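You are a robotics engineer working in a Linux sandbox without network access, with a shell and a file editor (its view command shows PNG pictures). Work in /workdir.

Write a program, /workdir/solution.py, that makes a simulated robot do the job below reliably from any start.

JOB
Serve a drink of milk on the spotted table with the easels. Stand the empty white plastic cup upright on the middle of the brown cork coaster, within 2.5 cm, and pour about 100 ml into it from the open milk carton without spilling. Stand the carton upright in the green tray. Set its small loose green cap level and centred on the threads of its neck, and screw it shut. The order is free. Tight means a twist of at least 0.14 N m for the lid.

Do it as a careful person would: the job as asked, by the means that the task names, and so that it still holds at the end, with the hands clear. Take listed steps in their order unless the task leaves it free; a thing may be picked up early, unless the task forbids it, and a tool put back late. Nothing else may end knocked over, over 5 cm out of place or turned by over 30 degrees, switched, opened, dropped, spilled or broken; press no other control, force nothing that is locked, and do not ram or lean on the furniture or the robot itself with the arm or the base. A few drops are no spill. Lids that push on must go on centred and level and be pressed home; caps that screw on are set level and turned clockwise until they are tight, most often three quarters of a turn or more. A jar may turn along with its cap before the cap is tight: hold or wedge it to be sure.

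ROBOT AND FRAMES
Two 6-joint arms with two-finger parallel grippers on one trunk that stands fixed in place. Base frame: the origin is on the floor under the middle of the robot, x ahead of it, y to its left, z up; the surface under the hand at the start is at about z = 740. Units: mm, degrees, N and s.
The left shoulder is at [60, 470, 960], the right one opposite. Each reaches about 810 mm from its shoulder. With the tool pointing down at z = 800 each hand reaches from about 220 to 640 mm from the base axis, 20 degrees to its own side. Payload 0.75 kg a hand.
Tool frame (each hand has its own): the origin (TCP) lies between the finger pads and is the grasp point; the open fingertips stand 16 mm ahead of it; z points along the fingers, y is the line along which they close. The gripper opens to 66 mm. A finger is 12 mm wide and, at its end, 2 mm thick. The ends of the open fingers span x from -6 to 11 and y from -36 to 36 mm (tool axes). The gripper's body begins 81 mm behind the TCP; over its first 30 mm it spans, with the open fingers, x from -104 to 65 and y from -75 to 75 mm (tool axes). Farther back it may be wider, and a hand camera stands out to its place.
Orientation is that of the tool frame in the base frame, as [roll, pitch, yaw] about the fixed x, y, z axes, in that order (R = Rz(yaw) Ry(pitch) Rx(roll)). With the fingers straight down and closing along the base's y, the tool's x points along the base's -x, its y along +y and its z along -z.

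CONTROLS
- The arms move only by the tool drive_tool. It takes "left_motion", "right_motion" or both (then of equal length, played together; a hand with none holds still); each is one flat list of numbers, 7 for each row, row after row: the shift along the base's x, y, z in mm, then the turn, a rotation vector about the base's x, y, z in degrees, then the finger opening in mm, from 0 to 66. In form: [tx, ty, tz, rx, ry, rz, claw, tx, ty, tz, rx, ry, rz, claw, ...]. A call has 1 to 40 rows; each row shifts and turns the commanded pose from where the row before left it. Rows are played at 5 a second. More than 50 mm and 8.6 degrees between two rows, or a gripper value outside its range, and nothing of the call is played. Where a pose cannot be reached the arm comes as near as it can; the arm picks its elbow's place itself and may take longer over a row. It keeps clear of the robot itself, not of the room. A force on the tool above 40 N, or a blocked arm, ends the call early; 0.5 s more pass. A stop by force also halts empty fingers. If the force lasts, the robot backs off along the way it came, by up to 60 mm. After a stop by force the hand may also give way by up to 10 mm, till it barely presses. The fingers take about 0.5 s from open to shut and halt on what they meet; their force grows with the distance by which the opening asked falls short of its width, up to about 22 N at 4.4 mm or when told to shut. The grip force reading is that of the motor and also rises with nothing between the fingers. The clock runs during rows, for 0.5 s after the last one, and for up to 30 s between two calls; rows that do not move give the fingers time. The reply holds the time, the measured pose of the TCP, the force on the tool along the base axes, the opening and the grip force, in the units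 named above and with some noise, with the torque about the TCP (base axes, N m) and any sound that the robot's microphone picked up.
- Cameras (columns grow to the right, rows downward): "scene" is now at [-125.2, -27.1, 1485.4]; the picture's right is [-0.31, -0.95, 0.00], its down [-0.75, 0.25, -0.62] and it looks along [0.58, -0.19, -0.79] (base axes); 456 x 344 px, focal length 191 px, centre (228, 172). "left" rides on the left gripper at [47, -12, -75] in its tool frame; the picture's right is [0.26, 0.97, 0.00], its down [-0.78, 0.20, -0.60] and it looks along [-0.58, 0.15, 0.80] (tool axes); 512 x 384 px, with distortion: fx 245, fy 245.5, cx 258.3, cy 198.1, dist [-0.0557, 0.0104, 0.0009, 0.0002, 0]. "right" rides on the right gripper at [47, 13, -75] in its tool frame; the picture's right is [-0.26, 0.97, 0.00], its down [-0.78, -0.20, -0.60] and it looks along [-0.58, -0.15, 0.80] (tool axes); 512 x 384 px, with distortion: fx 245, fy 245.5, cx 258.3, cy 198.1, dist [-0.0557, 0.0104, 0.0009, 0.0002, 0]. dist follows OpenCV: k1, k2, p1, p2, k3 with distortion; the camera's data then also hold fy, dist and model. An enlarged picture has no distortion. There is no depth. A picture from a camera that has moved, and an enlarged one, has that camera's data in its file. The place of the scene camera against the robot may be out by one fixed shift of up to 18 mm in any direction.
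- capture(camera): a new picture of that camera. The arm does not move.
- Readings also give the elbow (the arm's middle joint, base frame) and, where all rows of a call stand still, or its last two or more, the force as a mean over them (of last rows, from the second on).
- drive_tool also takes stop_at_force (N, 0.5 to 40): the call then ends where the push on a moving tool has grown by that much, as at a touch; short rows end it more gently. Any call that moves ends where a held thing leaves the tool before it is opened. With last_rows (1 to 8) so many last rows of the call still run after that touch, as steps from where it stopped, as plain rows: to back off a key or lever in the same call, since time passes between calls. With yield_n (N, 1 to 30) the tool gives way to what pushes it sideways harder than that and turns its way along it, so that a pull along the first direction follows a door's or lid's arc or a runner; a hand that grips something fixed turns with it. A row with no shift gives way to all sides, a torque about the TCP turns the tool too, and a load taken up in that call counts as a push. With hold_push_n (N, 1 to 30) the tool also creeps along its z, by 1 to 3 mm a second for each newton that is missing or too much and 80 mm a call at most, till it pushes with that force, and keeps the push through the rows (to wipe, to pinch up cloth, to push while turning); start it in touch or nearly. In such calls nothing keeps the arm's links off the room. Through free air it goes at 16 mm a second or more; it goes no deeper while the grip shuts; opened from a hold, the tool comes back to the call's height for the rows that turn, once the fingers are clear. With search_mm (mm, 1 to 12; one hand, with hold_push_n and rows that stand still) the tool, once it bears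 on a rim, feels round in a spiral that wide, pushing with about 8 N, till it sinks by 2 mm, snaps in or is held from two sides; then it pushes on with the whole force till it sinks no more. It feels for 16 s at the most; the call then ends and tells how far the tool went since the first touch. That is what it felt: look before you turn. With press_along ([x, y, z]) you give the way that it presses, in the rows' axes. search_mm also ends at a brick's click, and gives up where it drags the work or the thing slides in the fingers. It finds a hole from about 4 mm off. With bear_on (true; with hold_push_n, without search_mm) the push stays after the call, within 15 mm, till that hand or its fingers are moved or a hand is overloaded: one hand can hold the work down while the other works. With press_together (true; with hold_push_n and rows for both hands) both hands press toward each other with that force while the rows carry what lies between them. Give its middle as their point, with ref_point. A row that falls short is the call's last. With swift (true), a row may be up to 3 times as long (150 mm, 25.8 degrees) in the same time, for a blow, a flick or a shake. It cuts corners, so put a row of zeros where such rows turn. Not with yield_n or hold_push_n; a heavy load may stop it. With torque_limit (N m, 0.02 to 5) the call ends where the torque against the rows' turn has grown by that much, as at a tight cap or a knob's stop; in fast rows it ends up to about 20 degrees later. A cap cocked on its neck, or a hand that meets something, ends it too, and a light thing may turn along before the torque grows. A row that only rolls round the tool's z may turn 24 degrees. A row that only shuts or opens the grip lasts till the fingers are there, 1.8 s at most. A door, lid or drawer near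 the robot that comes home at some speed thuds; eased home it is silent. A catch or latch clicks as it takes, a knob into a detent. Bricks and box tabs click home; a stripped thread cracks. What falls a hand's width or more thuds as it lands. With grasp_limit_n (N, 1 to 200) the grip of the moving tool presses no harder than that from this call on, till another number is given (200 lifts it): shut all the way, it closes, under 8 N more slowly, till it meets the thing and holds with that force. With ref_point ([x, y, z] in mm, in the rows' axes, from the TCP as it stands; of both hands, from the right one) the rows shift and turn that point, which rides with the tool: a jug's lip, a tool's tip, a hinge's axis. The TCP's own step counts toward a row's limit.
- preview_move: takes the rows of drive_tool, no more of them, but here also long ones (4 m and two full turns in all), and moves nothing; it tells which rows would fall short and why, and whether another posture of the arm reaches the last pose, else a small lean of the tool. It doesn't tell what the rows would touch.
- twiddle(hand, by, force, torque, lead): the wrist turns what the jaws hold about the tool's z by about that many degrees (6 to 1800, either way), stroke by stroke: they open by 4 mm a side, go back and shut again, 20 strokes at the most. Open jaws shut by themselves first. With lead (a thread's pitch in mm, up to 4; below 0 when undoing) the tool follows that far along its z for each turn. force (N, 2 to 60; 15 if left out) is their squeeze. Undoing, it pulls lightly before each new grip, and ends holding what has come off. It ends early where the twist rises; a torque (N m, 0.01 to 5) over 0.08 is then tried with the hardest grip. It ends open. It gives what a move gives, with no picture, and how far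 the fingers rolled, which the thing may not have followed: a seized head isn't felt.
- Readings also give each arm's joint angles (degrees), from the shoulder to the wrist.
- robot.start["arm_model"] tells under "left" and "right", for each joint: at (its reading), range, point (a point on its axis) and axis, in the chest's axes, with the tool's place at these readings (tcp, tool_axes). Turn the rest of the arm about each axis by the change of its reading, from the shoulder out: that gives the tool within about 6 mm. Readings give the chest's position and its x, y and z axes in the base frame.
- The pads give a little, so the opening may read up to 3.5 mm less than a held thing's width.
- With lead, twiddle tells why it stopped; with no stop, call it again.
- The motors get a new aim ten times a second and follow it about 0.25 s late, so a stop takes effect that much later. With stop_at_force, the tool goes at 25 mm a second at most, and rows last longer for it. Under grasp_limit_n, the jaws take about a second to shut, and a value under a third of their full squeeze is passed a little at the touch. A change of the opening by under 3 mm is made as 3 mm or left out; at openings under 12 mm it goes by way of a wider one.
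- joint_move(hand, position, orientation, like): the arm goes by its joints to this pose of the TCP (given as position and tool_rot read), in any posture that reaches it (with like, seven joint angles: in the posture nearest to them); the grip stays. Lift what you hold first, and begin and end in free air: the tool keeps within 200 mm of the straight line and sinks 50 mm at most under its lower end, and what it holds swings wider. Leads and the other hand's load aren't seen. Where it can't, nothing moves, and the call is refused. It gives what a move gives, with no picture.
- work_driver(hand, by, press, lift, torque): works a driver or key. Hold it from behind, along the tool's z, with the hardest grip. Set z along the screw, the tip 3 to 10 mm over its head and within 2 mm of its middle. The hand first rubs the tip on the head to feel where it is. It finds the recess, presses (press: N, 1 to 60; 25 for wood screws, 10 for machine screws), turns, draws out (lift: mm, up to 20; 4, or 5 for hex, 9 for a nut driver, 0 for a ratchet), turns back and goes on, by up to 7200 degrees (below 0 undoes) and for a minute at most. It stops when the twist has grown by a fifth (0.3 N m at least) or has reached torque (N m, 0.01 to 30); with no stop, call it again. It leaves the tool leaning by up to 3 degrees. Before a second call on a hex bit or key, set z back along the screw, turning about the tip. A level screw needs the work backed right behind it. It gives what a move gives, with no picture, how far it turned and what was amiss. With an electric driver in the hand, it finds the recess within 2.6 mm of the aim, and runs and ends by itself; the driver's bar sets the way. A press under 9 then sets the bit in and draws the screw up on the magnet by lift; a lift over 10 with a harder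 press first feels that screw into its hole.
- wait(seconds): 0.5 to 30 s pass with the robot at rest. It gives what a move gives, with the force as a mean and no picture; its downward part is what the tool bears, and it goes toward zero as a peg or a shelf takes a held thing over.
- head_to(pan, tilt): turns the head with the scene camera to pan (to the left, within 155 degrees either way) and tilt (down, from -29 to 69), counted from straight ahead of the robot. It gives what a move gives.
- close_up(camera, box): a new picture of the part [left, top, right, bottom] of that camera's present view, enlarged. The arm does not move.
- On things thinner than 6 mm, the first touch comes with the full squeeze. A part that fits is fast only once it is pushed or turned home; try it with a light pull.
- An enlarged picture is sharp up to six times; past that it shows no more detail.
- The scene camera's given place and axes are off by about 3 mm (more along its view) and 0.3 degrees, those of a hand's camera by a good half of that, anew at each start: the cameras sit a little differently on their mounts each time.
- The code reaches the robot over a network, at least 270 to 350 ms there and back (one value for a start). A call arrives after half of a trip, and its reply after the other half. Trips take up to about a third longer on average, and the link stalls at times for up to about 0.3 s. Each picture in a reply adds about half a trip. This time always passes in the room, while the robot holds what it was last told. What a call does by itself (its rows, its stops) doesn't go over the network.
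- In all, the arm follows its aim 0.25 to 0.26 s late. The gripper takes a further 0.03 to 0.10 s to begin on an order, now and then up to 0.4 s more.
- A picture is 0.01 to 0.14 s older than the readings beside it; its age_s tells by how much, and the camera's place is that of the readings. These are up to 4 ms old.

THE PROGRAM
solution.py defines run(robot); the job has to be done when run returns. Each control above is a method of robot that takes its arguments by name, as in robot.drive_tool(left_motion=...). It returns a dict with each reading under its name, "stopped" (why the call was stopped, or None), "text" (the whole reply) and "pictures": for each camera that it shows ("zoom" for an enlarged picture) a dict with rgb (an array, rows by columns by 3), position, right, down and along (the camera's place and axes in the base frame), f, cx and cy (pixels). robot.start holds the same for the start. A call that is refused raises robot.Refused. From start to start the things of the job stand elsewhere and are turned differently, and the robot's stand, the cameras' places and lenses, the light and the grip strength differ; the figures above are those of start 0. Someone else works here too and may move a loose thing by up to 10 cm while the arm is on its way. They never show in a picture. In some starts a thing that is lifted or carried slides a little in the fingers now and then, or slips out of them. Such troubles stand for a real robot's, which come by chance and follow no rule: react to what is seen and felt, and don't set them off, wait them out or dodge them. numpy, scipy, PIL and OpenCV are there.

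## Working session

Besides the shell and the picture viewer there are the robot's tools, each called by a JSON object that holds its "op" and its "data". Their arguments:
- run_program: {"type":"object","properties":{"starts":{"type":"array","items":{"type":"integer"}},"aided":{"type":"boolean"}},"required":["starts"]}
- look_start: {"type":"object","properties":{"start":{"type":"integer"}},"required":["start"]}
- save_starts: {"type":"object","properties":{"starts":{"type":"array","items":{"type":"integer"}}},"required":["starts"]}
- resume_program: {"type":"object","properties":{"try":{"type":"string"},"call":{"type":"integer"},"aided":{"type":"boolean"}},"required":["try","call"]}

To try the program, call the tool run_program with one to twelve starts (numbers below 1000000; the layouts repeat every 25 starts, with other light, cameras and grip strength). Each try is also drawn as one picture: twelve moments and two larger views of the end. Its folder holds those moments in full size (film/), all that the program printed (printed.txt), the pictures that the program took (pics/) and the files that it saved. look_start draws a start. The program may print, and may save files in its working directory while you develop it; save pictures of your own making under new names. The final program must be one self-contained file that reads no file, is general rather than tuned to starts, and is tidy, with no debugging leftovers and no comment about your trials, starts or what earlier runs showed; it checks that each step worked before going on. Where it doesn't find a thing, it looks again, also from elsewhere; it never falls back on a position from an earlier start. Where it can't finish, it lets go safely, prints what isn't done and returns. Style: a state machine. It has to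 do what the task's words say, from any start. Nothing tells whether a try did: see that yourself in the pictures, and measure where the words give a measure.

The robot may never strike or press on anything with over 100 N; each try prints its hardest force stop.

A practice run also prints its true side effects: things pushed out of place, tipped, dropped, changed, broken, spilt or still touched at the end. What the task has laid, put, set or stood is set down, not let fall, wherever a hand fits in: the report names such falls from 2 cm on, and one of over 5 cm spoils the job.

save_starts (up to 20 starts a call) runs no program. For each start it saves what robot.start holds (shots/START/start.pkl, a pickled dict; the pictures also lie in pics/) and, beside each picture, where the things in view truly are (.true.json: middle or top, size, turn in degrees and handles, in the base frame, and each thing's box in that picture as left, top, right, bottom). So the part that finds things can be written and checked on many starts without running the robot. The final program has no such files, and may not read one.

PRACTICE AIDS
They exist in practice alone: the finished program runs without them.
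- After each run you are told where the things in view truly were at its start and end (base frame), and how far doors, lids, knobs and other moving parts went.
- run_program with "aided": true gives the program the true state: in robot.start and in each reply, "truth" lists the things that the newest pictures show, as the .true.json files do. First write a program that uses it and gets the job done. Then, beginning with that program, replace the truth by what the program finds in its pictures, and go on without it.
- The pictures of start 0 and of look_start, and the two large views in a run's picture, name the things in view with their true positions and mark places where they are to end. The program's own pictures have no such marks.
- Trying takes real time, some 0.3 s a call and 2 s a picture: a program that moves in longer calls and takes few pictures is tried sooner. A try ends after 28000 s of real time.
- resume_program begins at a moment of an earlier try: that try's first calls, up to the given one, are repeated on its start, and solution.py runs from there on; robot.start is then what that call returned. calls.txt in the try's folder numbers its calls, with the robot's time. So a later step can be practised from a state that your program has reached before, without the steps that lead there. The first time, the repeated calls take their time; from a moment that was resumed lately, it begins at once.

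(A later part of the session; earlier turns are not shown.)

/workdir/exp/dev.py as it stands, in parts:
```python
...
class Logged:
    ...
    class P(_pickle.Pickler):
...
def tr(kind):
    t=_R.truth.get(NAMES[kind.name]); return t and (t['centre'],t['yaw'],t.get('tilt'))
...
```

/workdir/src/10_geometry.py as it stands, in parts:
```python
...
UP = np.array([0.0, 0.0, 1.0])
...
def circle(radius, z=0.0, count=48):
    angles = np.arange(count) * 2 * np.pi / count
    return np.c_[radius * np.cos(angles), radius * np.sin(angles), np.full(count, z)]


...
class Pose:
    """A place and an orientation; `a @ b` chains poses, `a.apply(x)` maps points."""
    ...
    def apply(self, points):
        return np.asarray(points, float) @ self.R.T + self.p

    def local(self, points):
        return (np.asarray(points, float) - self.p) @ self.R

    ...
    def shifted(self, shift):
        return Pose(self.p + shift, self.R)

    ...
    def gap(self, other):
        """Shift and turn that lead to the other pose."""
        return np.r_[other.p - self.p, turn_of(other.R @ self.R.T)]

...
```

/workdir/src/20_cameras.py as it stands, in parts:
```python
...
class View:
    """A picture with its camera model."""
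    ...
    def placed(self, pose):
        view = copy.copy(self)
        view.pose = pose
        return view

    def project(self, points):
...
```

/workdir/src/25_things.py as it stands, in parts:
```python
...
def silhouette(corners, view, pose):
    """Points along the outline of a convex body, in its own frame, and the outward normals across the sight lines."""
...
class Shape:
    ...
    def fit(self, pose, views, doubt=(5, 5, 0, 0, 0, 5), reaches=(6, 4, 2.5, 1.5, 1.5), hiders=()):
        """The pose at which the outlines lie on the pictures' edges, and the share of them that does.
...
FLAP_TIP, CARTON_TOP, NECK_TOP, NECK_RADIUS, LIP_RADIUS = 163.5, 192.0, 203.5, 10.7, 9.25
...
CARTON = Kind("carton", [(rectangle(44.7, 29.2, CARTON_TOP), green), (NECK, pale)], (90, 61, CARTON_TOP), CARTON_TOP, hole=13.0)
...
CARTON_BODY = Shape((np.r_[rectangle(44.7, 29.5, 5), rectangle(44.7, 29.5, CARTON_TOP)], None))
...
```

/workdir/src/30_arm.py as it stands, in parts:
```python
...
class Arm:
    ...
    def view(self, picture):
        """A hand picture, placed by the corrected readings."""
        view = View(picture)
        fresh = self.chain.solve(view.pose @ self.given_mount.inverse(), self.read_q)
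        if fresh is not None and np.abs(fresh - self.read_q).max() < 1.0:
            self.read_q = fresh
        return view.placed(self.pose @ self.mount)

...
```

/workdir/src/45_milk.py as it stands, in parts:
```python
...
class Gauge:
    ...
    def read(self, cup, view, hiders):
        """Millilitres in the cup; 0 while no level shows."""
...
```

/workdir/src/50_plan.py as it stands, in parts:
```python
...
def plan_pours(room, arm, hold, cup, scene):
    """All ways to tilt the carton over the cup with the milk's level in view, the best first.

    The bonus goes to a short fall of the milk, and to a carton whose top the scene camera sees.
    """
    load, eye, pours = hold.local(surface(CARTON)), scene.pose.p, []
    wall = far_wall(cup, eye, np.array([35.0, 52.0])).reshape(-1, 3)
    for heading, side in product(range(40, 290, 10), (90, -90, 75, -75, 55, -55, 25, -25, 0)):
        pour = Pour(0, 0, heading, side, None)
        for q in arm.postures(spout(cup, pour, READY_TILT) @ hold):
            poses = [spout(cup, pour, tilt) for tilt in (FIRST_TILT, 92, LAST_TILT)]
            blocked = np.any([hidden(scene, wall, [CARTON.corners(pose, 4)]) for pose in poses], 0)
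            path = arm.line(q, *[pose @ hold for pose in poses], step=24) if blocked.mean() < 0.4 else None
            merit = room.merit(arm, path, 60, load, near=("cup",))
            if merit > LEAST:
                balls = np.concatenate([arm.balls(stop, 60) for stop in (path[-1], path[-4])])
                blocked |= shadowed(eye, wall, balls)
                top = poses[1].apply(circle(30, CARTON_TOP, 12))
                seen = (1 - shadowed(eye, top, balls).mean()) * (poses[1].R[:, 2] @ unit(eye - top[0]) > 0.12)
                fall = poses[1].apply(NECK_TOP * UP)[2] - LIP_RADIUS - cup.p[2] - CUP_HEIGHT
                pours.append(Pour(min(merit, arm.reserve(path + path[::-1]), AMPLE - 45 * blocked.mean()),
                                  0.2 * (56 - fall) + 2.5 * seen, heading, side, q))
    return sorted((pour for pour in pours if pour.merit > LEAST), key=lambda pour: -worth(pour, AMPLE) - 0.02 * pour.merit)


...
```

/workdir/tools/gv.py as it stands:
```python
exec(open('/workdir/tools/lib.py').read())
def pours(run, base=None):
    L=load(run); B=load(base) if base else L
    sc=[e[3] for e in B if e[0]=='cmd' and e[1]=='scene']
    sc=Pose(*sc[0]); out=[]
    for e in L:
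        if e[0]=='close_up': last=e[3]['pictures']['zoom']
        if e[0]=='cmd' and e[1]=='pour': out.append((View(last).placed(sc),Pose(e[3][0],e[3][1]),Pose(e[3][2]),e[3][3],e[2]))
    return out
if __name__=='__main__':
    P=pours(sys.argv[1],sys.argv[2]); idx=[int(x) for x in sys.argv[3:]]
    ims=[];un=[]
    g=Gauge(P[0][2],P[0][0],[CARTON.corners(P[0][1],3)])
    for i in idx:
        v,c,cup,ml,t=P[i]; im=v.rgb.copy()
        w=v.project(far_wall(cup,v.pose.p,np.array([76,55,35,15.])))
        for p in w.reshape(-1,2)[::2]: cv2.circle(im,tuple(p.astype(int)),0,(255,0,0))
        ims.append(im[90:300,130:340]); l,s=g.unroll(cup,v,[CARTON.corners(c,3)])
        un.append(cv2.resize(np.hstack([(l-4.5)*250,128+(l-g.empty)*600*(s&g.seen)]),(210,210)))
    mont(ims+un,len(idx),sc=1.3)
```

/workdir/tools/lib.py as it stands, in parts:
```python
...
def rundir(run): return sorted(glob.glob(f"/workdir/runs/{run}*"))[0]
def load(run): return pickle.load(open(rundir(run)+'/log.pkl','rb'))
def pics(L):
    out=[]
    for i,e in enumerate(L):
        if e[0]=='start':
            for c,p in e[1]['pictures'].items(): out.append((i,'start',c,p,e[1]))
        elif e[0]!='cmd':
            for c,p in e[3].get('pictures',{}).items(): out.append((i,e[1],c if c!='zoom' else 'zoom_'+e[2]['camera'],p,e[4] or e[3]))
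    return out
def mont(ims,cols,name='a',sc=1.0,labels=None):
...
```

View /workdir/view/a.png

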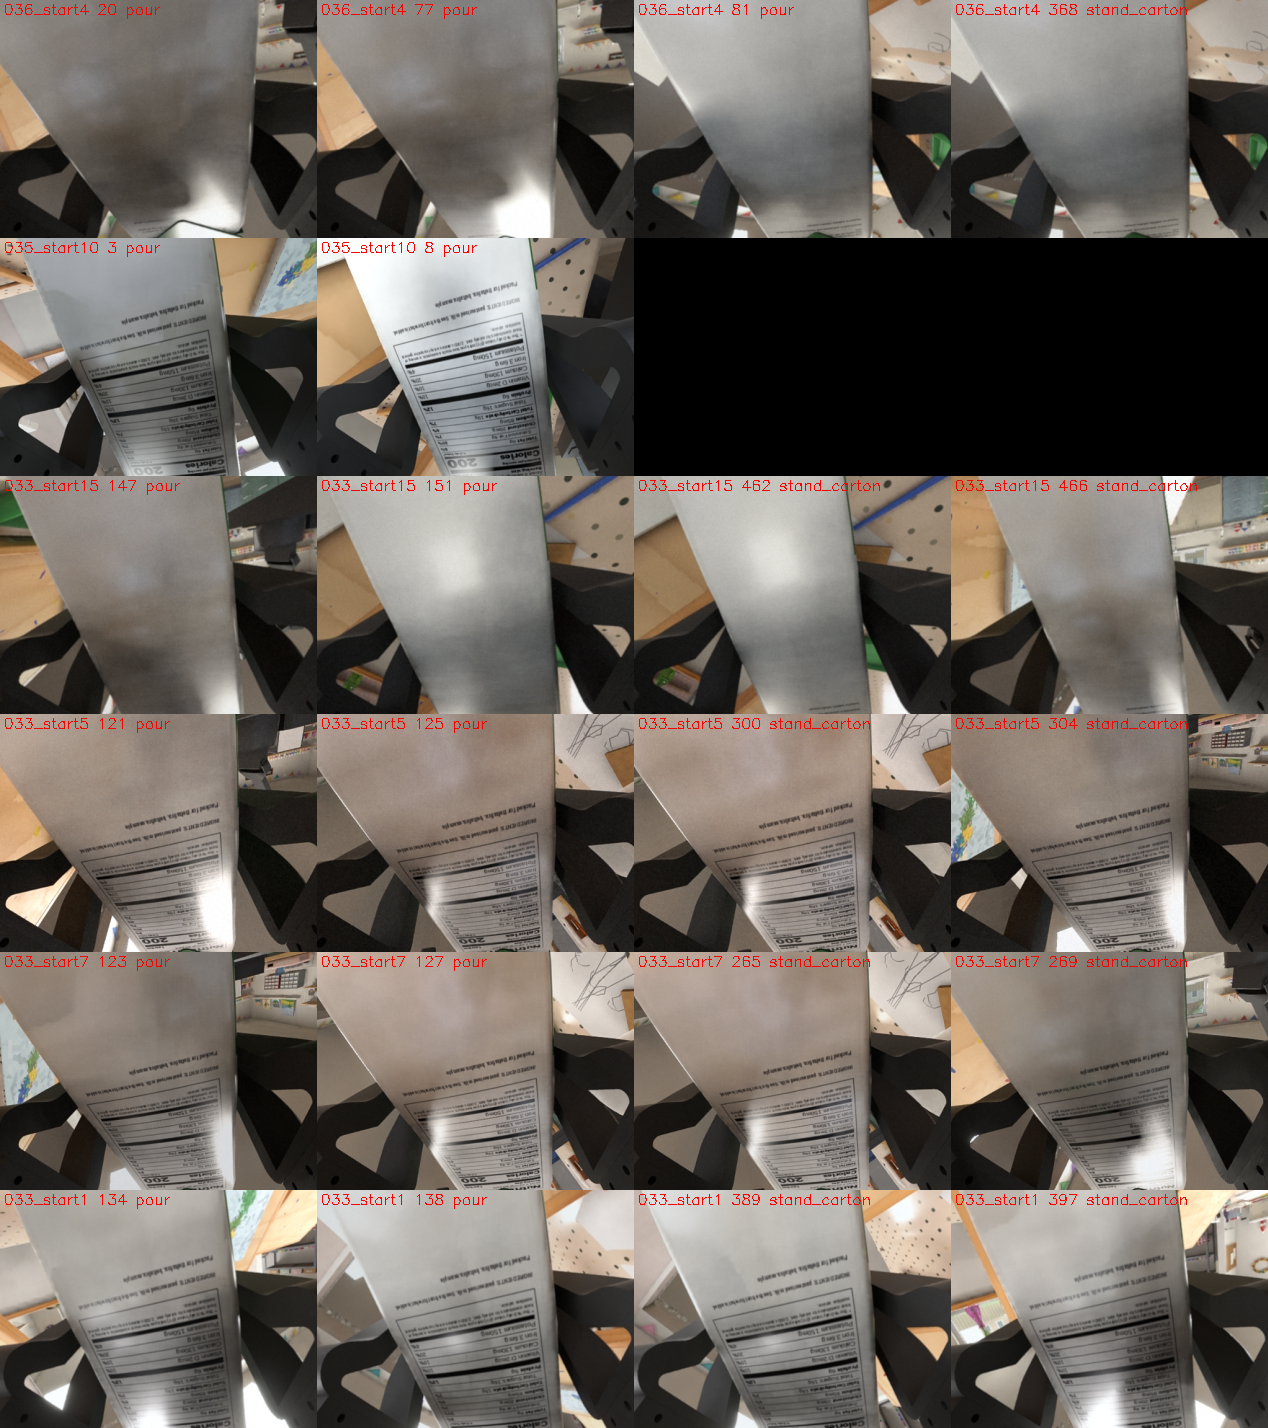

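```bash
cd /workdir && cat tools/pl.py; grep -n "align" src/*.py; cat src/40_room.py | head -150
```

```text
exec(open('/workdir/tools/lib.py').read())
sys.path.insert(0,'/workdir/tools'); from truth import truth,start
NAMES=dict(carton='long life milk carton',cup='plastic cup',coaster='cork coaster back',tray='finished work tray',cap='lid')
import os
class Rb: pass
L0=load('015'); SC=View([p for p in pics(L0) if p[2]=='scene'][1][3])
def setup(s):
    r=Rb(); r.start=start(s); T=truth(s); L,R=Arm(r,'left'),Arm(r,'right'); at={}
    for k in (CARTON,CUP,TRAY,COASTER,CAP):
        t=T[NAMES[k.name]]; at[k]=standing(*t['centre'][:2],740,t['yaw']+90*(k is TRAY))
    room=Room(np.zeros(3))
    for k in at: room.put(k,at[k])
    d=at[CAP].p[:2]-[300,170]; room.put_easel(0,455+d[0],-60+d[1],420+d[1]); room.put_easel(1,425+d[0],-810+d[1],-330+d[1])
    return L,R,room,at
def ds(p): return f'{p.arm.side[0]} g{[G.index(p.grasp) for G in (TOP_GRASPS,SIDE_GRASPS,RIM_GRASPS,CAP_GRASPS) if p.grasp in G][0]} y{p.pose.yaw:.0f} m{p.merit:.0f}'
def gname(g): return [n+str(G.index(g)) for n,G in zip('TSRC',(TOP_GRASPS,SIDE_GRASPS,RIM_GRASPS,CAP_GRASPS)) if g in G][0]
def ds(p): return f'{p.arm.side[0]}{gname(p.grasp)} y{p.pose.yaw:.0f} m{p.merit:.0f} q2={p.at[2]:.0f}'
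if __name__=='__main__':
  for s in map(int,sys.argv[1:]) if len(sys.argv)>1 else range(25):
    L,R,room,at=setup(s); t0=time.time(); cup=at[COASTER].at_height(744); txt=''
    def cupmove(): return plan_move(room,plan_picks(room,[R,L],at[CUP],RIM_GRASPS),lambda p:[standing(*cup.p,p.yaw+a) for a in (0,-40,40)])
    for i in range(3):
        m=cupmove(); sv=plan_serving(room,R,[at[CARTON]],cup,SC)
        txt+=f' [cup {m and (round(m[0]),ds(m[1]))} serve {sv and (round(sv[0]),ds(sv[1]))}]'
        if m and sv and min(m[0],sv[0])>GOOD-4*i: break
        mv=plan_staging(room,[R,L],at,cup,SC)
        if not mv: txt+=' NO STAGING'; break
        c=plan_carry(room.changed(CARTON),mv[1].arm,mv[1].at,CARTON,mv[1].grasp.tool,mv[2])
        at[CARTON]=mv[2]; room=room.changed(CARTON,mv[2])
        txt+=f' stage {mv[0]:.0f} {ds(mv[1])} {"SLIDE" if c.slide else ""} -> {(mv[2].p-at[TRAY].p).round()}'
    if sv:
        p=sv[1]; room=room.changed(CUP,cup).changed(CARTON); at[CUP]=cup; hold=p.grasp.tool
        w=plan_way_to_pour(room,R,p.at,hold,cup,plan_pours(room,R,hold,cup,SC)); R.read_q=w[1].ready; R.load=Load(p.grasp,hold,None)
        txt+=f' pour h{w[1].heading} s{w[1].side} m{w[1].merit:.0f}+{w[1].bonus:.1f} c{w[2].merit:.0f} {"SLIDE" if w[2].slide else ""}'
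        L.read_q=L.postures(aimed(Hands.PARKING['left'],0,90))[0]; t1=time.time()
        pickle.dump(({k.name:v for k,v in at.items()},room,R.read_q,SIDE_GRASPS.index(p.grasp),w[1]),open(f'/tmp/stand_{s}.pkl','wb'))
        b=plan_standing(room,[R,L],at,R.q,p.grasp,hold) if not os.environ.get('NOSTAND') else None
        txt+=f' stand {b and (round(b[0]),(b[2].p-at[TRAY].p)[:2].round(),round(b[2].yaw),round(b[1].end[2]))} {time.time()-t1:.0f}s'
    print(s,txt,f'{time.time()-t0:.0f}s',flush=True)
src/30_arm.py:221:    def align(self, shift):


# ---------------------------------------------------------------- the room

AMPLE, GOOD, FAIR, LEAST = 25.0, 14.0, 9.0, 2.0


class Room:
    """What the arms must keep clear of, as boxes with rounded upright edges; from `edge` on there is surely table."""

    def __init__(self, base):
        self.edge = np.inf
        self.boxes = {"table": (Pose((600, 0, TABLE - 200)), (900, 2000, 200), 0),
                      "platform": (Pose(base + (-125, 0, 635)), (302, 700, 200), 0),
                      "head": (Pose(base + (-160, 0, 1480)), (130, 130, 130), 130)}

    def put(self, kind, pose):
        self.edge = min(self.edge, kind.corners(pose)[:, 0].min())
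        if kind is TRAY:
            for x, y in ((1, 0), (-1, 0), (0, 1), (0, -1)):
                self.boxes[f"tray {x} {y}"] = (pose @ Pose((98 * x, 78 * y, 12.5)), (2 if x else 100, 2 if y else 80, 12.5), 0)
        else:
            self.boxes[kind.name] = (pose @ Pose((0, 0, kind.half[2])), kind.half, kind.half[0] * kind.round)
        if kind is CARTON:
            self.boxes["neck"] = (pose @ Pose((0, 0, CARTON_TOP)), (12, 12, NECK_TOP - CARTON_TOP), 12)

    def changed(self, kind, pose=None):
        """A copy of the room with one thing elsewhere, or gone."""
        room = copy.copy(self)
        room.boxes = {name: box for name, box in self.boxes.items() if name not in (kind.name, "neck" * (kind is CARTON))}
        if pose is not None:
            room.put(kind, pose)
        return room

    def put_easel(self, number, front, low, high):
        """A ledge with the frame behind it, a board that leans back from it, and a picture on the board."""
        middle, half = (low + high) / 2, (high - low) / 2
        board = Pose((front + 13, middle, TABLE + 25), about_y(34))
        self.boxes[f"frame {number}"] = (Pose((front + 170, middle, TABLE + 25)), (168, half, 28), 0)
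        self.boxes[f"board {number}"] = (board @ Pose((25, 0, 190)), (25, half, 190), 0)
        self.boxes[f"picture {number}"] = (board @ Pose((0, np.sign(middle) * 85, 225)), (19, half, 225), 0)

    def distances(self, balls, names):
        """How far each ball is from each of the named boxes."""
        poses, halves, rounds = zip(*(self.boxes[name] for name in names))
        rounds = np.array(rounds, float)[:, None]
        local = np.einsum("bnj,bji->bni", balls[:, :3] - np.array([pose.p for pose in poses])[:, None],
                          np.array([pose.R for pose in poses]))
        out = np.abs(local) - np.array(halves, float)[:, None]
        flat = out[..., :2] + rounds[..., None]
        out = np.stack([length(np.maximum(flat, 0)) + np.minimum(flat.max(-1), 0) - rounds, out[..., 2]], -1)
        return length(np.maximum(out, 0)) + np.minimum(out.max(-1), 0) - balls[:, 3]

    def vacant(self, points):
        """Which points on the table have no furniture on them."""
        balls = np.c_[points.reshape(-1, 3)[:, :2], np.tile((TABLE + 5, 0), (points.size // 3, 1))]
        return (self.distances(balls, list(self.boxes)).min(0) > 0).reshape(points.shape[:-1])

    def floor_gap(self, points):
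        """How far points just above the table are from all that stands on it, and from its edge."""
        names = [name for name in self.boxes if name != "table"]
        return min(self.distances(np.c_[points, np.zeros(len(points))], names).min(), points[:, 0].min() - self.edge + GOOD + 20)

    def gaps(self, arm, path, opening=66.0, load=None, near=(), other=None):
        """Least distance, at each posture of a path, to the boxes and to the `other` arm's balls.

        The fingers and the load may come `near` the named boxes.
        """
        names = list(self.boxes)
        balls = np.array([arm.balls(q, opening) for q in path])
        exempt = np.arange(balls.shape[1]) < 2 * len(arm.FINGER)
        if load is not None:
            carried = np.array([np.c_[arm.tool(q).apply(load), np.zeros(len(load))] for q in path])
            balls, exempt = np.concatenate([balls, carried], 1), np.r_[exempt, [True] * len(load)]
        gaps = self.distances(balls.reshape(-1, 4), names).reshape(len(names), len(path), -1)
        least = np.where((np.isin(names, near)[:, None] & exempt)[:, None], np.inf, gaps).min((0, 2))
        if other is not None:
            ours = balls[:, :, None]
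            least = np.minimum(least, (length(ours[..., :3] - other[:, :3]) - ours[..., 3] - other[:, 3]).min((1, 2)) - 10)
        return least

    def merit(self, arm, path, *args, **options):
        """How much room a path leaves, to things and to the arm's limits; the scale is mm."""
        if path is None:
            return -np.inf
        return min(self.gaps(arm, path, *args, **options).min(), 2 * arm.ease(path), AMPLE)

    def route(self, arm, goal, other, margin=30.0):
        """Postures, joined by straight joint moves, that take an empty hand to the goal posture; or None.

        Two trees grow from the ends towards random postures and each other. Near the ends, less room is asked.
        """
        ends = np.array([arm.q, goal])
        room_at_ends = self.gaps(arm, ends, arm.claw, other=other) - 2
        tools = np.array([arm.tool(q).p for q in ends])

        def reach(start, end):
            """The part of a straight move that is free."""
            path = np.linspace(start, end, int(np.abs(end - start).max() / 2.5) + 2)
            away = length(np.array([arm.tool(q).p for q in path])[:, None] - tools)
            need = np.minimum(margin, (room_at_ends + 0.12 * away).min(1))
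            blocked = np.r_[False, self.gaps(arm, path[1:], arm.claw, other=other) < need[1:], True]
            return path[np.argmax(blocked) - 1], not blocked[:-1].any()

        def grow(tree, target):
            branch = min(tree, key=lambda branch: length((branch[-1] - target) * (3, 3, 2, 1, 1, 0.5)))
            end, arrived = reach(branch[-1], target)
            tree.append(branch + [end])
            return arrived

        random = np.random.default_rng(0)
        low = np.maximum(ends.min(0) - (20, 40, 40, 20, 20, 20), arm.chain.low + arm.MARGIN)
        high = np.minimum(ends.max(0) + (20, 5, 10, 20, 20, 20), arm.chain.high - 5)
        trees = [[[q]] for q in ends]
        for attempt in range(500):
            ours, theirs = trees[attempt % 2], trees[1 - attempt % 2]
            if attempt:
                grow(ours, ours[0][0] + random.uniform(0.2, 1) * (random.uniform(low, high) - ours[0][0]))
            if grow(theirs, ours[-1][-1]):
                break
        else:
            return None
        stops, route = trees[0][-1] + trees[1][-1][-2::-1], [ends[0]]
        while len(stops) > 1:
            stops = stops[next((i for i in range(len(stops) - 1, 1, -1) if reach(stops[0], stops[i])[1]), 1):]
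            route.append(stops[0])
        for part, joints, i in product((1, 0.5, 0.5, 0.3), ([2], [1], [0], [3, 4, 5]), range(1, len(route) - 1)):
            tighter = route[i].copy()
            tighter[joints] += part * ((route[i - 1] + route[i + 1]) / 2 - route[i])[joints]
            if reach(route[i - 1], tighter)[1] and reach(tighter, route[i + 1])[1]:
                route[i] = tighter
        return route[1:]


def surface(kind):
    """Points that stand for a carried thing."""
    half_x, half_y, half_z = kind.half
    if kind.round:
        return np.r_[circle(half_x, 2 * half_z, 12), circle(0.7 * half_x, 0, 8)]
    ring = np.r_[rectangle(half_x, half_y), rectangle(half_x / 3, half_y), [[half_x, 0, 0], [-half_x, 0, 0]]]
    return np.concatenate([ring + z * UP for z in np.linspace(0, 2 * half_z, 8)])
```

```bash
cd /workdir && cp -r src /tmp/src_bak_1400 && sed -i 's/(90, -90, 75, -75, 55, -55, 25, -25, 0))/(90, -90, 75, -75, 60, -60))/' src/50_plan.py && (NOSTAND=1 nohup python tools/pl.py > /tmp/pl_sides.txt 2>&1 &) ; sleep 3
cat > /tmp/t.py <<'E'
exec(open('/workdir/tools/lib.py').read())
def rp(r,side): return Pose(r[side+'_position'],Rotation.from_euler('xyz',r[side+'_tool_rot'],degrees=True).as_matrix())
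ims=[];lab=[]
for run,base in [('036_start4','033_start4/cp_67_take_carton'),('035_start10','033_start10/cp_86_pour'),('033_start15',0),('033_start5',0),('033_start7',0),('033_start1',0)]:
    L=load(run)
    import re,os
    cps=sorted(glob.glob(rundir(run)+'/cp_*_pour.pkl'),key=lambda f:int(f.split('_')[-2]))
    class U(pickle.Unpickler):
        def persistent_load(s,k): return None if k=='ROBOT' else eval(k)
        def find_class(s,m,n): return globals()[n] if n in globals() and not m.startswith(('numpy','scipy')) else super().find_class(m,n)
    n,_,job=U(open(cps[-1],'rb')).load(); arm=job.right; hold=arm.load.hold
    k=[(i,t,p,r) for i,t,c,p,r in pics(L) if c=='right' and t in('pour','stand_carton')]
    for i,t,p,r in k[-4:]:
        v=View(p).placed(hold@arm.mount)
        pose,sh=CARTON_BODY.fit(Pose(),[v],(6,3,0,1,6,1),(6,4,2.5,1.5,1,1))
        print(run,i,t,round(sh,2),'at grip',pose.apply(hold.p)-hold.p,Pose().gap(pose)[3:])
        im=v.rgb.copy()
        for P,col in((Pose(),(255,0,0)),(pose,(0,255,0))):
            for q in v.project(P.apply(silhouette(CARTON_BODY.parts[0][0],v,P)[0])): cv2.circle(im,tuple(np.clip(q,-9,999).astype(int)),2,col,-1)
        ims.append(im); lab.append(f'{run} {i}')
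    for _ in range(4-len(k[:4])): ims.append(np.zeros_like(ims[0])); lab.append('')
mont(ims,4,sc=0.62,labels=lab)
E
python /tmp/t.py
```

```text
036_start4 368 stand_carton 0.47 at grip [-0.15 -0.28 -0.74] [ 0.3  -4.22  0.05]
036_start4 376 stand_carton 0.38 at grip [-0.21 -0.92 -0.53] [ 0.97 -3.21  0.04]
036_start4 470 stand_carton 0.43 at grip [ 0.7  -0.41  0.03] [ 0.6   0.38 -0.04]
036_start4 474 stand_carton 0.48 at grip [ 0.14  0.09 -0.04] [-0.09 -0.35  0.01]
035_start10 3 pour 0.43 at grip [-0.57 -0.21  0.05] [ 0.38  0.34 -0.04]
035_start10 8 pour 0.43 at grip [ 0.45 -0.36 -0.13] [-0.02 -0.82  0.04]
033_start15 147 pour 0.37 at grip [ 0.61 -0.16  0.14] [ 0.54  1.28 -0.07]
033_start15 151 pour 0.38 at grip [-0.25  0.66  0.01] [-0.52  0.15  0.01]
033_start15 462 stand_carton 0.5 at grip [8.85 0.58 0.02] [-0.53  0.28  0.08]
033_start15 466 stand_carton 0.41 at grip [9.02 0.01 0.15] [ 0.9   1.53 -0.08]
033_start5 121 pour 0.44 at grip [-0.16 -0.73  0.1 ] [0.24 1.02 0.  ]
033_start5 125 pour 0.43 at grip [-0.8  -0.27  0.09] [-0.15  0.78  0.02]
033_start5 300 stand_carton 0.49 at grip [-0.7  -0.31  0.09] [-0.09  0.83  0.01]
033_start5 304 stand_carton 0.49 at grip [ 0.03 -0.85  0.1 ] [0.11 0.92 0.02]
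033_start7 123 pour 0.46 at grip [-0.03 -1.27  0.08] [0.09 0.72 0.05]
033_start7 127 pour 0.47 at grip [-0.85 -0.69  0.06] [-0.12  0.53  0.04]
033_start7 265 stand_carton 0.45 at grip [-0.82 -0.69  0.06] [-0.09  0.52  0.04]
033_start7 269 stand_carton 0.51 at grip [-0.68 -0.65  0.02] [-0.01  0.19  0.03]
033_start1 134 pour 0.42 at grip [-0.61 -0.58  0.05] [0.19 0.54 0.  ]
033_start1 138 pour 0.43 at grip [-0.71 -0.52  0.12] [-0.08  1.47  0.02]
033_start1 389 stand_carton 0.44 at grip [-0.8  -0.48  0.11] [0.03 1.36 0.01]
033_start1 397 stand_carton 0.4 at grip [-1.   -0.57  0.09] [0.08 1.03 0.01]
```

View /workdir/view/a.png

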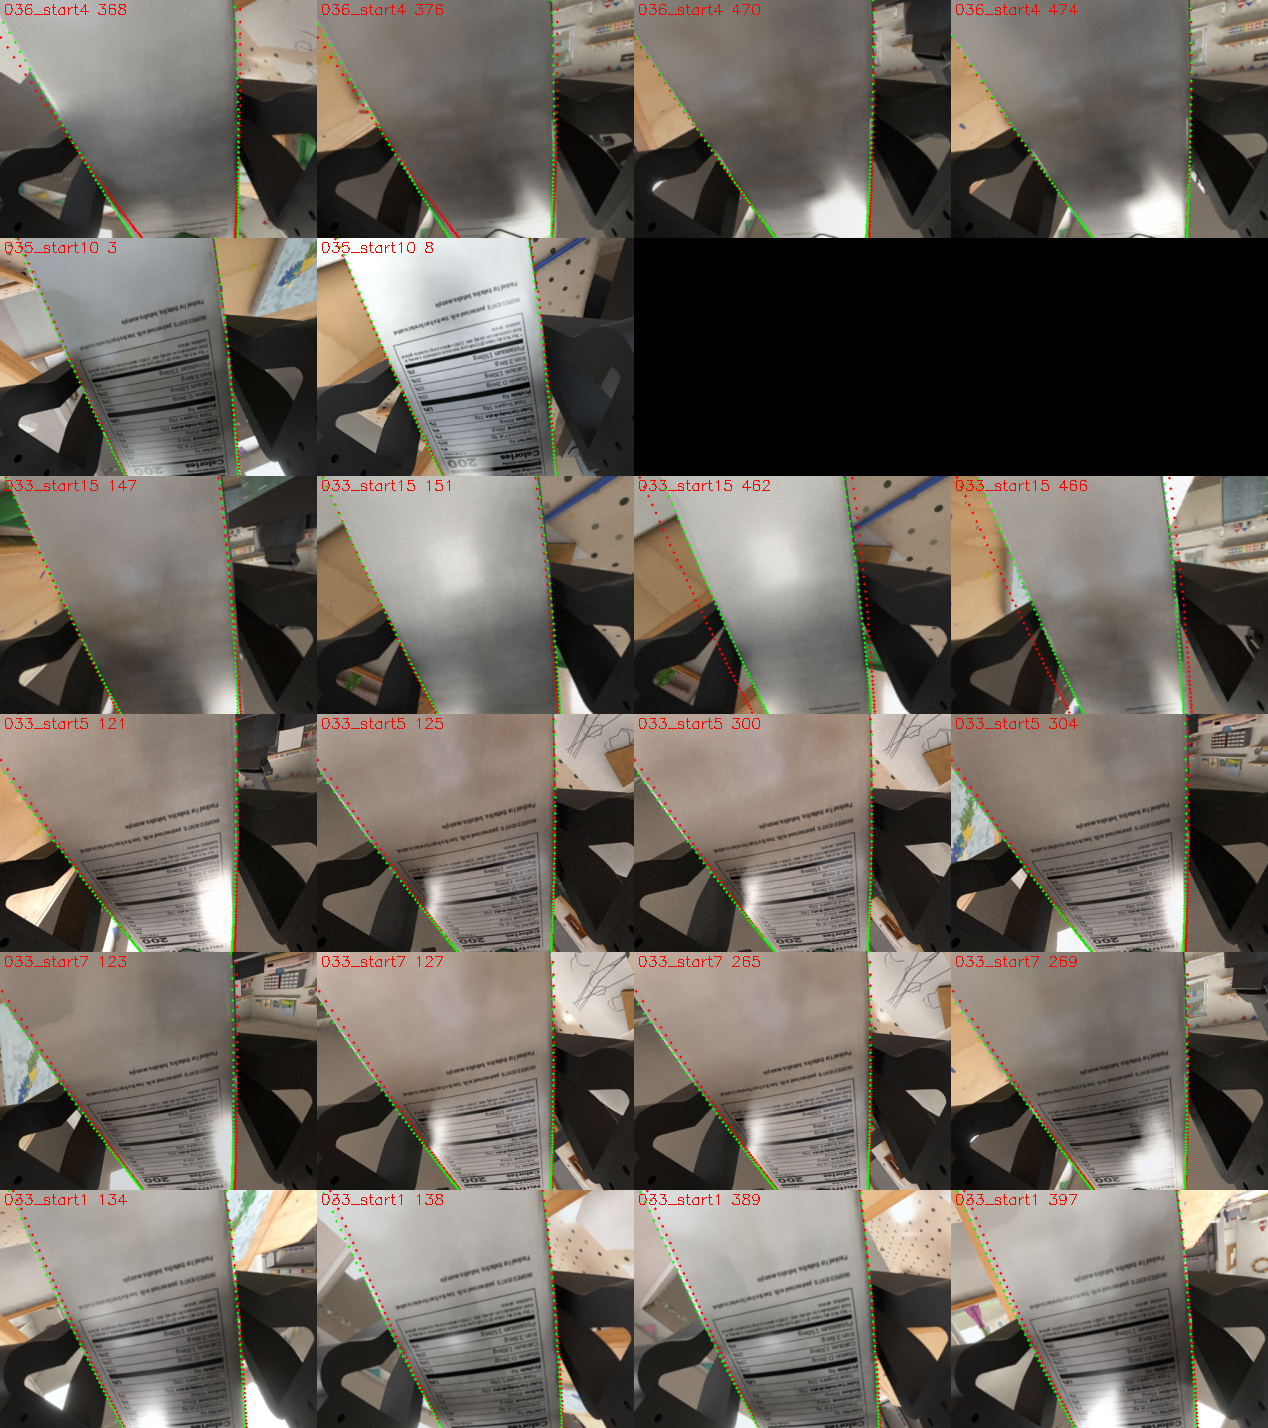

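```bash
cd /workdir && cat > /tmp/mk.py <<'E'
import sys
exec(open('/workdir/tools/gv.py').read().split("if __name__")[0])
out=[]
for run,base in [('029_start12',0),('029_start3',0),('029_start8',0),('029_start2',0),('033_start15',0),('033_start5',0),('033_start7',0),('034_start1','033_start1'),('035_start10','033_start10'),('036_start4','033_start4')]:
    P=pours(run,base or None); L=load(run); T={}; tr=[]; off=None
    for e in L:
        if e[0] not in('cmd','start'):
            for t in e[3].get('truth',[]): T[t['name']]=t
        if e[0]=='cmd' and e[1]=='pour':
            if off is None: off=np.array(T['plastic cup']['centre'])-e[3][2]-41.5*UP
            tr.append((np.array(T['long life milk carton']['centre'])-off,T['long life milk carton']['tilt']))
    for i in np.linspace(0,len(P)-(9 if '035' in run else 4),4).astype(int):
        v,c,cup,ml,t=P[i]
        true=c.shifted(tr[i][0]-c.apply([0,0,101.5]))
        out.append((run,v.rgb,v.focal,v.centre,v.pose.p,v.pose.R,true.p,true.R))
pickle.dump(out,open('/tmp/far.pkl','wb'))
E
python /tmp/mk.py
cat > /tmp/t.py <<'E'
exec(open('/workdir/tools/lib.py').read())
D=pickle.load(open('/tmp/far.pkl','rb')); rnd=np.random.default_rng(0)
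def refit(sh,pose,views,doubt,hiders=()):
    fits=[]
    for slide in (0,7,-7,14,21,-14,29):
        f,s=sh.fit(pose@Pose(-slide*UP),views,doubt,hiders=hiders); fits.append((s-0.1*(slide!=0),f,s))
        if s>0.6: break
    return max(fits,key=lambda f:f[0])[1:]
def far(expected,view,doubt):
    pose,share=refit(CARTON,expected,[view],doubt)
    top=CARTON_TOP*UP; shift=expected.local(pose.apply(top))-top; sight=top-expected.local(view.pose.p)
    w=sight*(1,1,0.1); shift=shift-sight*(w@shift)/(w@sight)
    return shift,share
for run,rgb,f,c,p,R,tp,tR in D:
    v=View.__new__(View); v.rgb,v.focal,v.centre,v.pose,v.dist,v.size=rgb,f,c,Pose(p,R),None,np.array(rgb.shape[1::-1])
    true=Pose(tp,tR); txt=''; t0=time.time()
    for z in (0,10,-12,20,28):
        e=np.r_[rnd.normal(size=2)*2.2,z]; exp=true@Pose(e)
        sh,s=far(exp,v,(3,3,6,.5,.5,.5)); txt+=f' | {s:.2f} {(sh+e).round().astype(int)}'
    print(run[2:],round(true.tilt),txt,f'{(time.time()-t0)/5:.2f}s')
E
python /tmp/t.py; cat /tmp/pl_sides.txt
```

```text
9_start12 51  | 0.72 [ 0  0 -2] | 0.72 [ 1  0 -2] | 0.72 [ 0  1 -1] | 0.72 [ 1  0 -2] | 0.71 [-2  1  0] 0.05s
9_start12 86  | 0.49 [-1  3  0] | 0.35 [-6 -4 -6] | 0.49 [-1  3  0] | 0.48 [0 3 0] | 0.48 [1 3 0] 0.12s
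9_start12 100  | 0.08 [-1  0 -1] | 0.09 [-1  2  2] | 0.12 [ 2 -1  0] | 0.19 [-2 -5  0] | 0.14 [-1 -2  0] 0.12s
9_start12 103  | 0.08 [-3 -4  3] | 0.12 [0 2 4] | 0.01 [  0   0 -18] | 0.11 [-1  1  3] | 0.13 [2 4 4] 0.15s
9_start3 55  | 0.35 [-4  1 -1] | 0.35 [ 2 -1 -3] | 0.35 [ 1  0 -2] | 0.35 [ 1  0 -2] | 0.35 [ 2 -1 -3] 0.14s
9_start3 88  | 0.11 [ 1 -1 -1] | 0.15 [0 1 4] | 0.14 [-3  1  3] | 0.14 [1 1 4] | 0.14 [-2  0  3] 0.11s
9_start3 101  | 0.09 [ 0  0 -2] | 0.09 [ 4 -1 15] | 0.02 [  1  -1 -16] | 0.06 [ 4  3 15] | 0.02 [ 2 -5 23] 0.11s
9_start3 107  | 0.08 [ 0  1 -2] | 0.10 [ 3 -1 -1] | 0.10 [ 4 -1  0] | 0.08 [-1  2 19] | 0.01 [ 0  4 25] 0.11s
9_start8 54  | 0.85 [2 0 3] | 0.84 [ 3 -1  7] | 0.89 [ 0  4 -7] | 0.85 [2 0 5] | 0.85 [2 0 4] 0.02s
9_start8 85  | 0.86 [ 3  3 -2] | 0.92 [ 3 -2  3] | 0.85 [ 3  3 -2] | 0.90 [ 3 -3  3] | 0.94 [ 2 -5  5] 0.03s
9_start8 96  | 0.69 [ 2  2 -1] | 0.70 [ 1 -3  2] | 0.69 [ 2 -2  1] | 0.70 [2 0 0] | 0.69 [ 2 -1  1] 0.04s
9_start8 100  | 0.68 [2 0 0] | 0.68 [2 0 0] | 0.68 [ 2 -1  1] | 0.69 [2 1 0] | 0.69 [2 1 0] 0.06s
9_start2 55  | 0.86 [ 0  0 -1] | 0.87 [ 2 -2  4] | 0.85 [ 0  0 -3] | 0.87 [0 0 0] | 0.87 [ 3 -3  5] 0.03s
9_start2 84  | 0.93 [ 0  1 -2] | 0.94 [ 0  2 -2] | 0.93 [-1  3 -3] | 0.94 [ 0  0 -1] | 0.94 [-1  3 -3] 0.05s
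9_start2 95  | 0.64 [0 1 0] | 0.65 [0 0 0] | 0.64 [0 0 0] | 0.64 [0 1 0] | 0.63 [ 0  2 -1] 0.06s
9_start2 98  | 0.67 [-1  0  0] | 0.66 [ 0 -1  0] | 0.66 [ 0 -3  1] | 0.66 [ 0 -1  1] | 0.65 [ 1 -5  2] 0.06s
3_start15 66  | 0.85 [ 1 -1 -1] | 0.84 [-1  0  0] | 0.85 [ 3 -3 -3] | 0.85 [ 0 -1 -1] | 0.86 [ 0 -1 -1] 0.06s
3_start15 86  | 0.46 [ 3  1 -2] | 0.46 [ 2  2 -2] | 0.46 [ 2  1 -2] | 0.46 [-3  4  0] | 0.47 [-3  3  0] 0.14s
3_start15 98  | 0.28 [ 2  3 -2] | 0.35 [-2 -7 -6] | 0.37 [-4 -6 -6] | 0.30 [ 0  6 -1] | 0.32 [ 1  1 -1] 0.14s
3_start15 105  | 0.42 [-4 -3 -3] | 0.39 [ 2 -1 -3] | 0.36 [-1  2 -3] | 0.41 [-3 -2 -3] | 0.38 [-2  0 -3] 0.14s
3_start5 66  | 0.86 [ 0 -1  1] | 0.86 [ 0  1 -1] | 0.85 [0 0 0] | 0.83 [ 2 -4  7] | 0.86 [0 0 1] 0.03s
3_start5 85  | 0.85 [-2  5 -4] | 0.91 [-2  1 -1] | 0.88 [-2  2 -2] | 0.89 [-1 -3  1] | 0.83 [-2  5 -4] 0.06s
3_start5 94  | 0.70 [-1 -4  1] | 0.70 [-1  1 -1] | 0.71 [-1  3 -3] | 0.70 [-1 -2  0] | 0.70 [-1 -3  1] 0.05s
3_start5 101  | 0.61 [-1 -3  1] | 0.63 [-1  3 -2] | 0.61 [-1 -2  0] | 0.61 [-1 -3  0] | 0.61 [-1 -3  0] 0.06s
3_start7 66  | 0.94 [ 1 -1  3] | 0.94 [ 2 -2  5] | 0.92 [ 1  1 -1] | 0.94 [ 0  2 -2] | 0.99 [ 3 -5  9] 0.03s
3_start7 84  | 0.94 [0 0 0] | 0.94 [ 0 -3  2] | 0.86 [ 0  2 -2] | 0.94 [ 0 -1  1] | 0.87 [ 0  3 -3] 0.04s
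3_start7 92  | 0.79 [-1 -1  0] | 0.79 [-1 -1  1] | 0.81 [-1  2 -2] | 0.79 [ 0 -1  1] | 0.79 [ 0 -3  2] 0.05s
3_start7 98  | 0.69 [-1  2 -1] | 0.69 [-1 -3  1] | 0.69 [-1  1 -1] | 0.69 [-1 -3  1] | 0.69 [-1  2 -1] 0.07s
4_start1 66  | 0.81 [0 0 0] | 0.82 [-1 -1  1] | 0.82 [-3 -2  2] | 0.83 [-3 -3  3] | 0.83 [-1 -1  1] 0.05s
4_start1 81  | 0.69 [-3 -3  1] | 0.72 [ 1  1 -1] | 0.72 [0 0 0] | 0.70 [-1  0  0] | 0.71 [-1 -1  0] 0.06s
4_start1 92  | 0.63 [ 1  3 -1] | 0.63 [-4 -4  2] | 0.63 [0 1 0] | 0.66 [-2 -1  1] | 0.63 [0 1 0] 0.07s
4_start1 103  | 0.44 [ 0 -1  0] | 0.43 [ 1 -1  0] | 0.44 [2 1 0] | 0.44 [-1 -2  0] | 0.44 [0 0 0] 0.14s
5_start10 66  | 0.92 [ 1 -1 -1] | 0.93 [-2  2  1] | 0.92 [ 2 -2 -2] | 0.93 [ 0  0 -1] | 0.91 [0 1 0] 0.06s
5_start10 85  | 0.66 [ 3 -1 -1] | 0.65 [ 2  0 -1] | 0.65 [ 2  0 -1] | 0.66 [ 2  0 -1] | 0.65 [ 4 -2 -2] 0.07s
5_start10 94  | 0.49 [-1  2 -1] | 0.49 [ 2 -1 -1] | 0.49 [ 2 -1 -1] | 0.49 [ 0  1 -1] | 0.49 [ 2 -1 -1] 0.14s
5_start10 103  | 0.46 [-5  3 -3] | 0.47 [-1 -2 -3] | 0.47 [ 2 -2 -3] | 0.44 [-1  0 -3] | 0.48 [ 1  1 -3] 0.14s
6_start4 65  | 0.74 [-2  2 -4] | 0.74 [ 0  2 -5] | 0.74 [-3  1 -3] | 0.74 [-3  1 -3] | 0.74 [-3  1 -2] 0.06s
6_start4 85  | 0.46 [-1  2 -1] | 0.43 [ 1  4 -2] | 0.46 [-3  1 -1] | 0.45 [ 0  3 -2] | 0.42 [-1  3 -2] 0.14s
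6_start4 94  | 0.38 [-5  0 -1] | 0.34 [-3  2 -1] | 0.33 [-3  1 -1] | 0.34 [-4  1 -1] | 0.34 [-3  2 -1] 0.14s
6_start4 99  | 0.34 [-2  3 -1] | 0.36 [-3  2 -1] | 0.36 [-1  4 -2] | 0.29 [ 2 -1  1] | 0.37 [-2  4 -1] 0.14s
0  [cup (11, 'rR1 y-23 m16 q2=58') serve (14, 'rS1 y52 m14 q2=134')] stage 18 rT1 y52 m25 q2=99  -> [  0. -15.   4.] [cup (18, 'rR4 y-123 m25 q2=69') serve (18, 'rS0 y90 m25 q2=105')] pour h180 s90 m22+7.5 c18  stand None 0s 21s
1  [cup (18, 'rR0 y106 m25 q2=66') serve (14, 'rS1 y55 m14 q2=124')] stage 14 rT1 y55 m25 q2=86  -> [ -85. -154.    0.] [cup (18, 'rR0 y106 m25 q2=66') serve (14, 'rS1 y75 m19 q2=124')] pour h250 s-90 m14+5.0 c16  stand None 0s 24s
```

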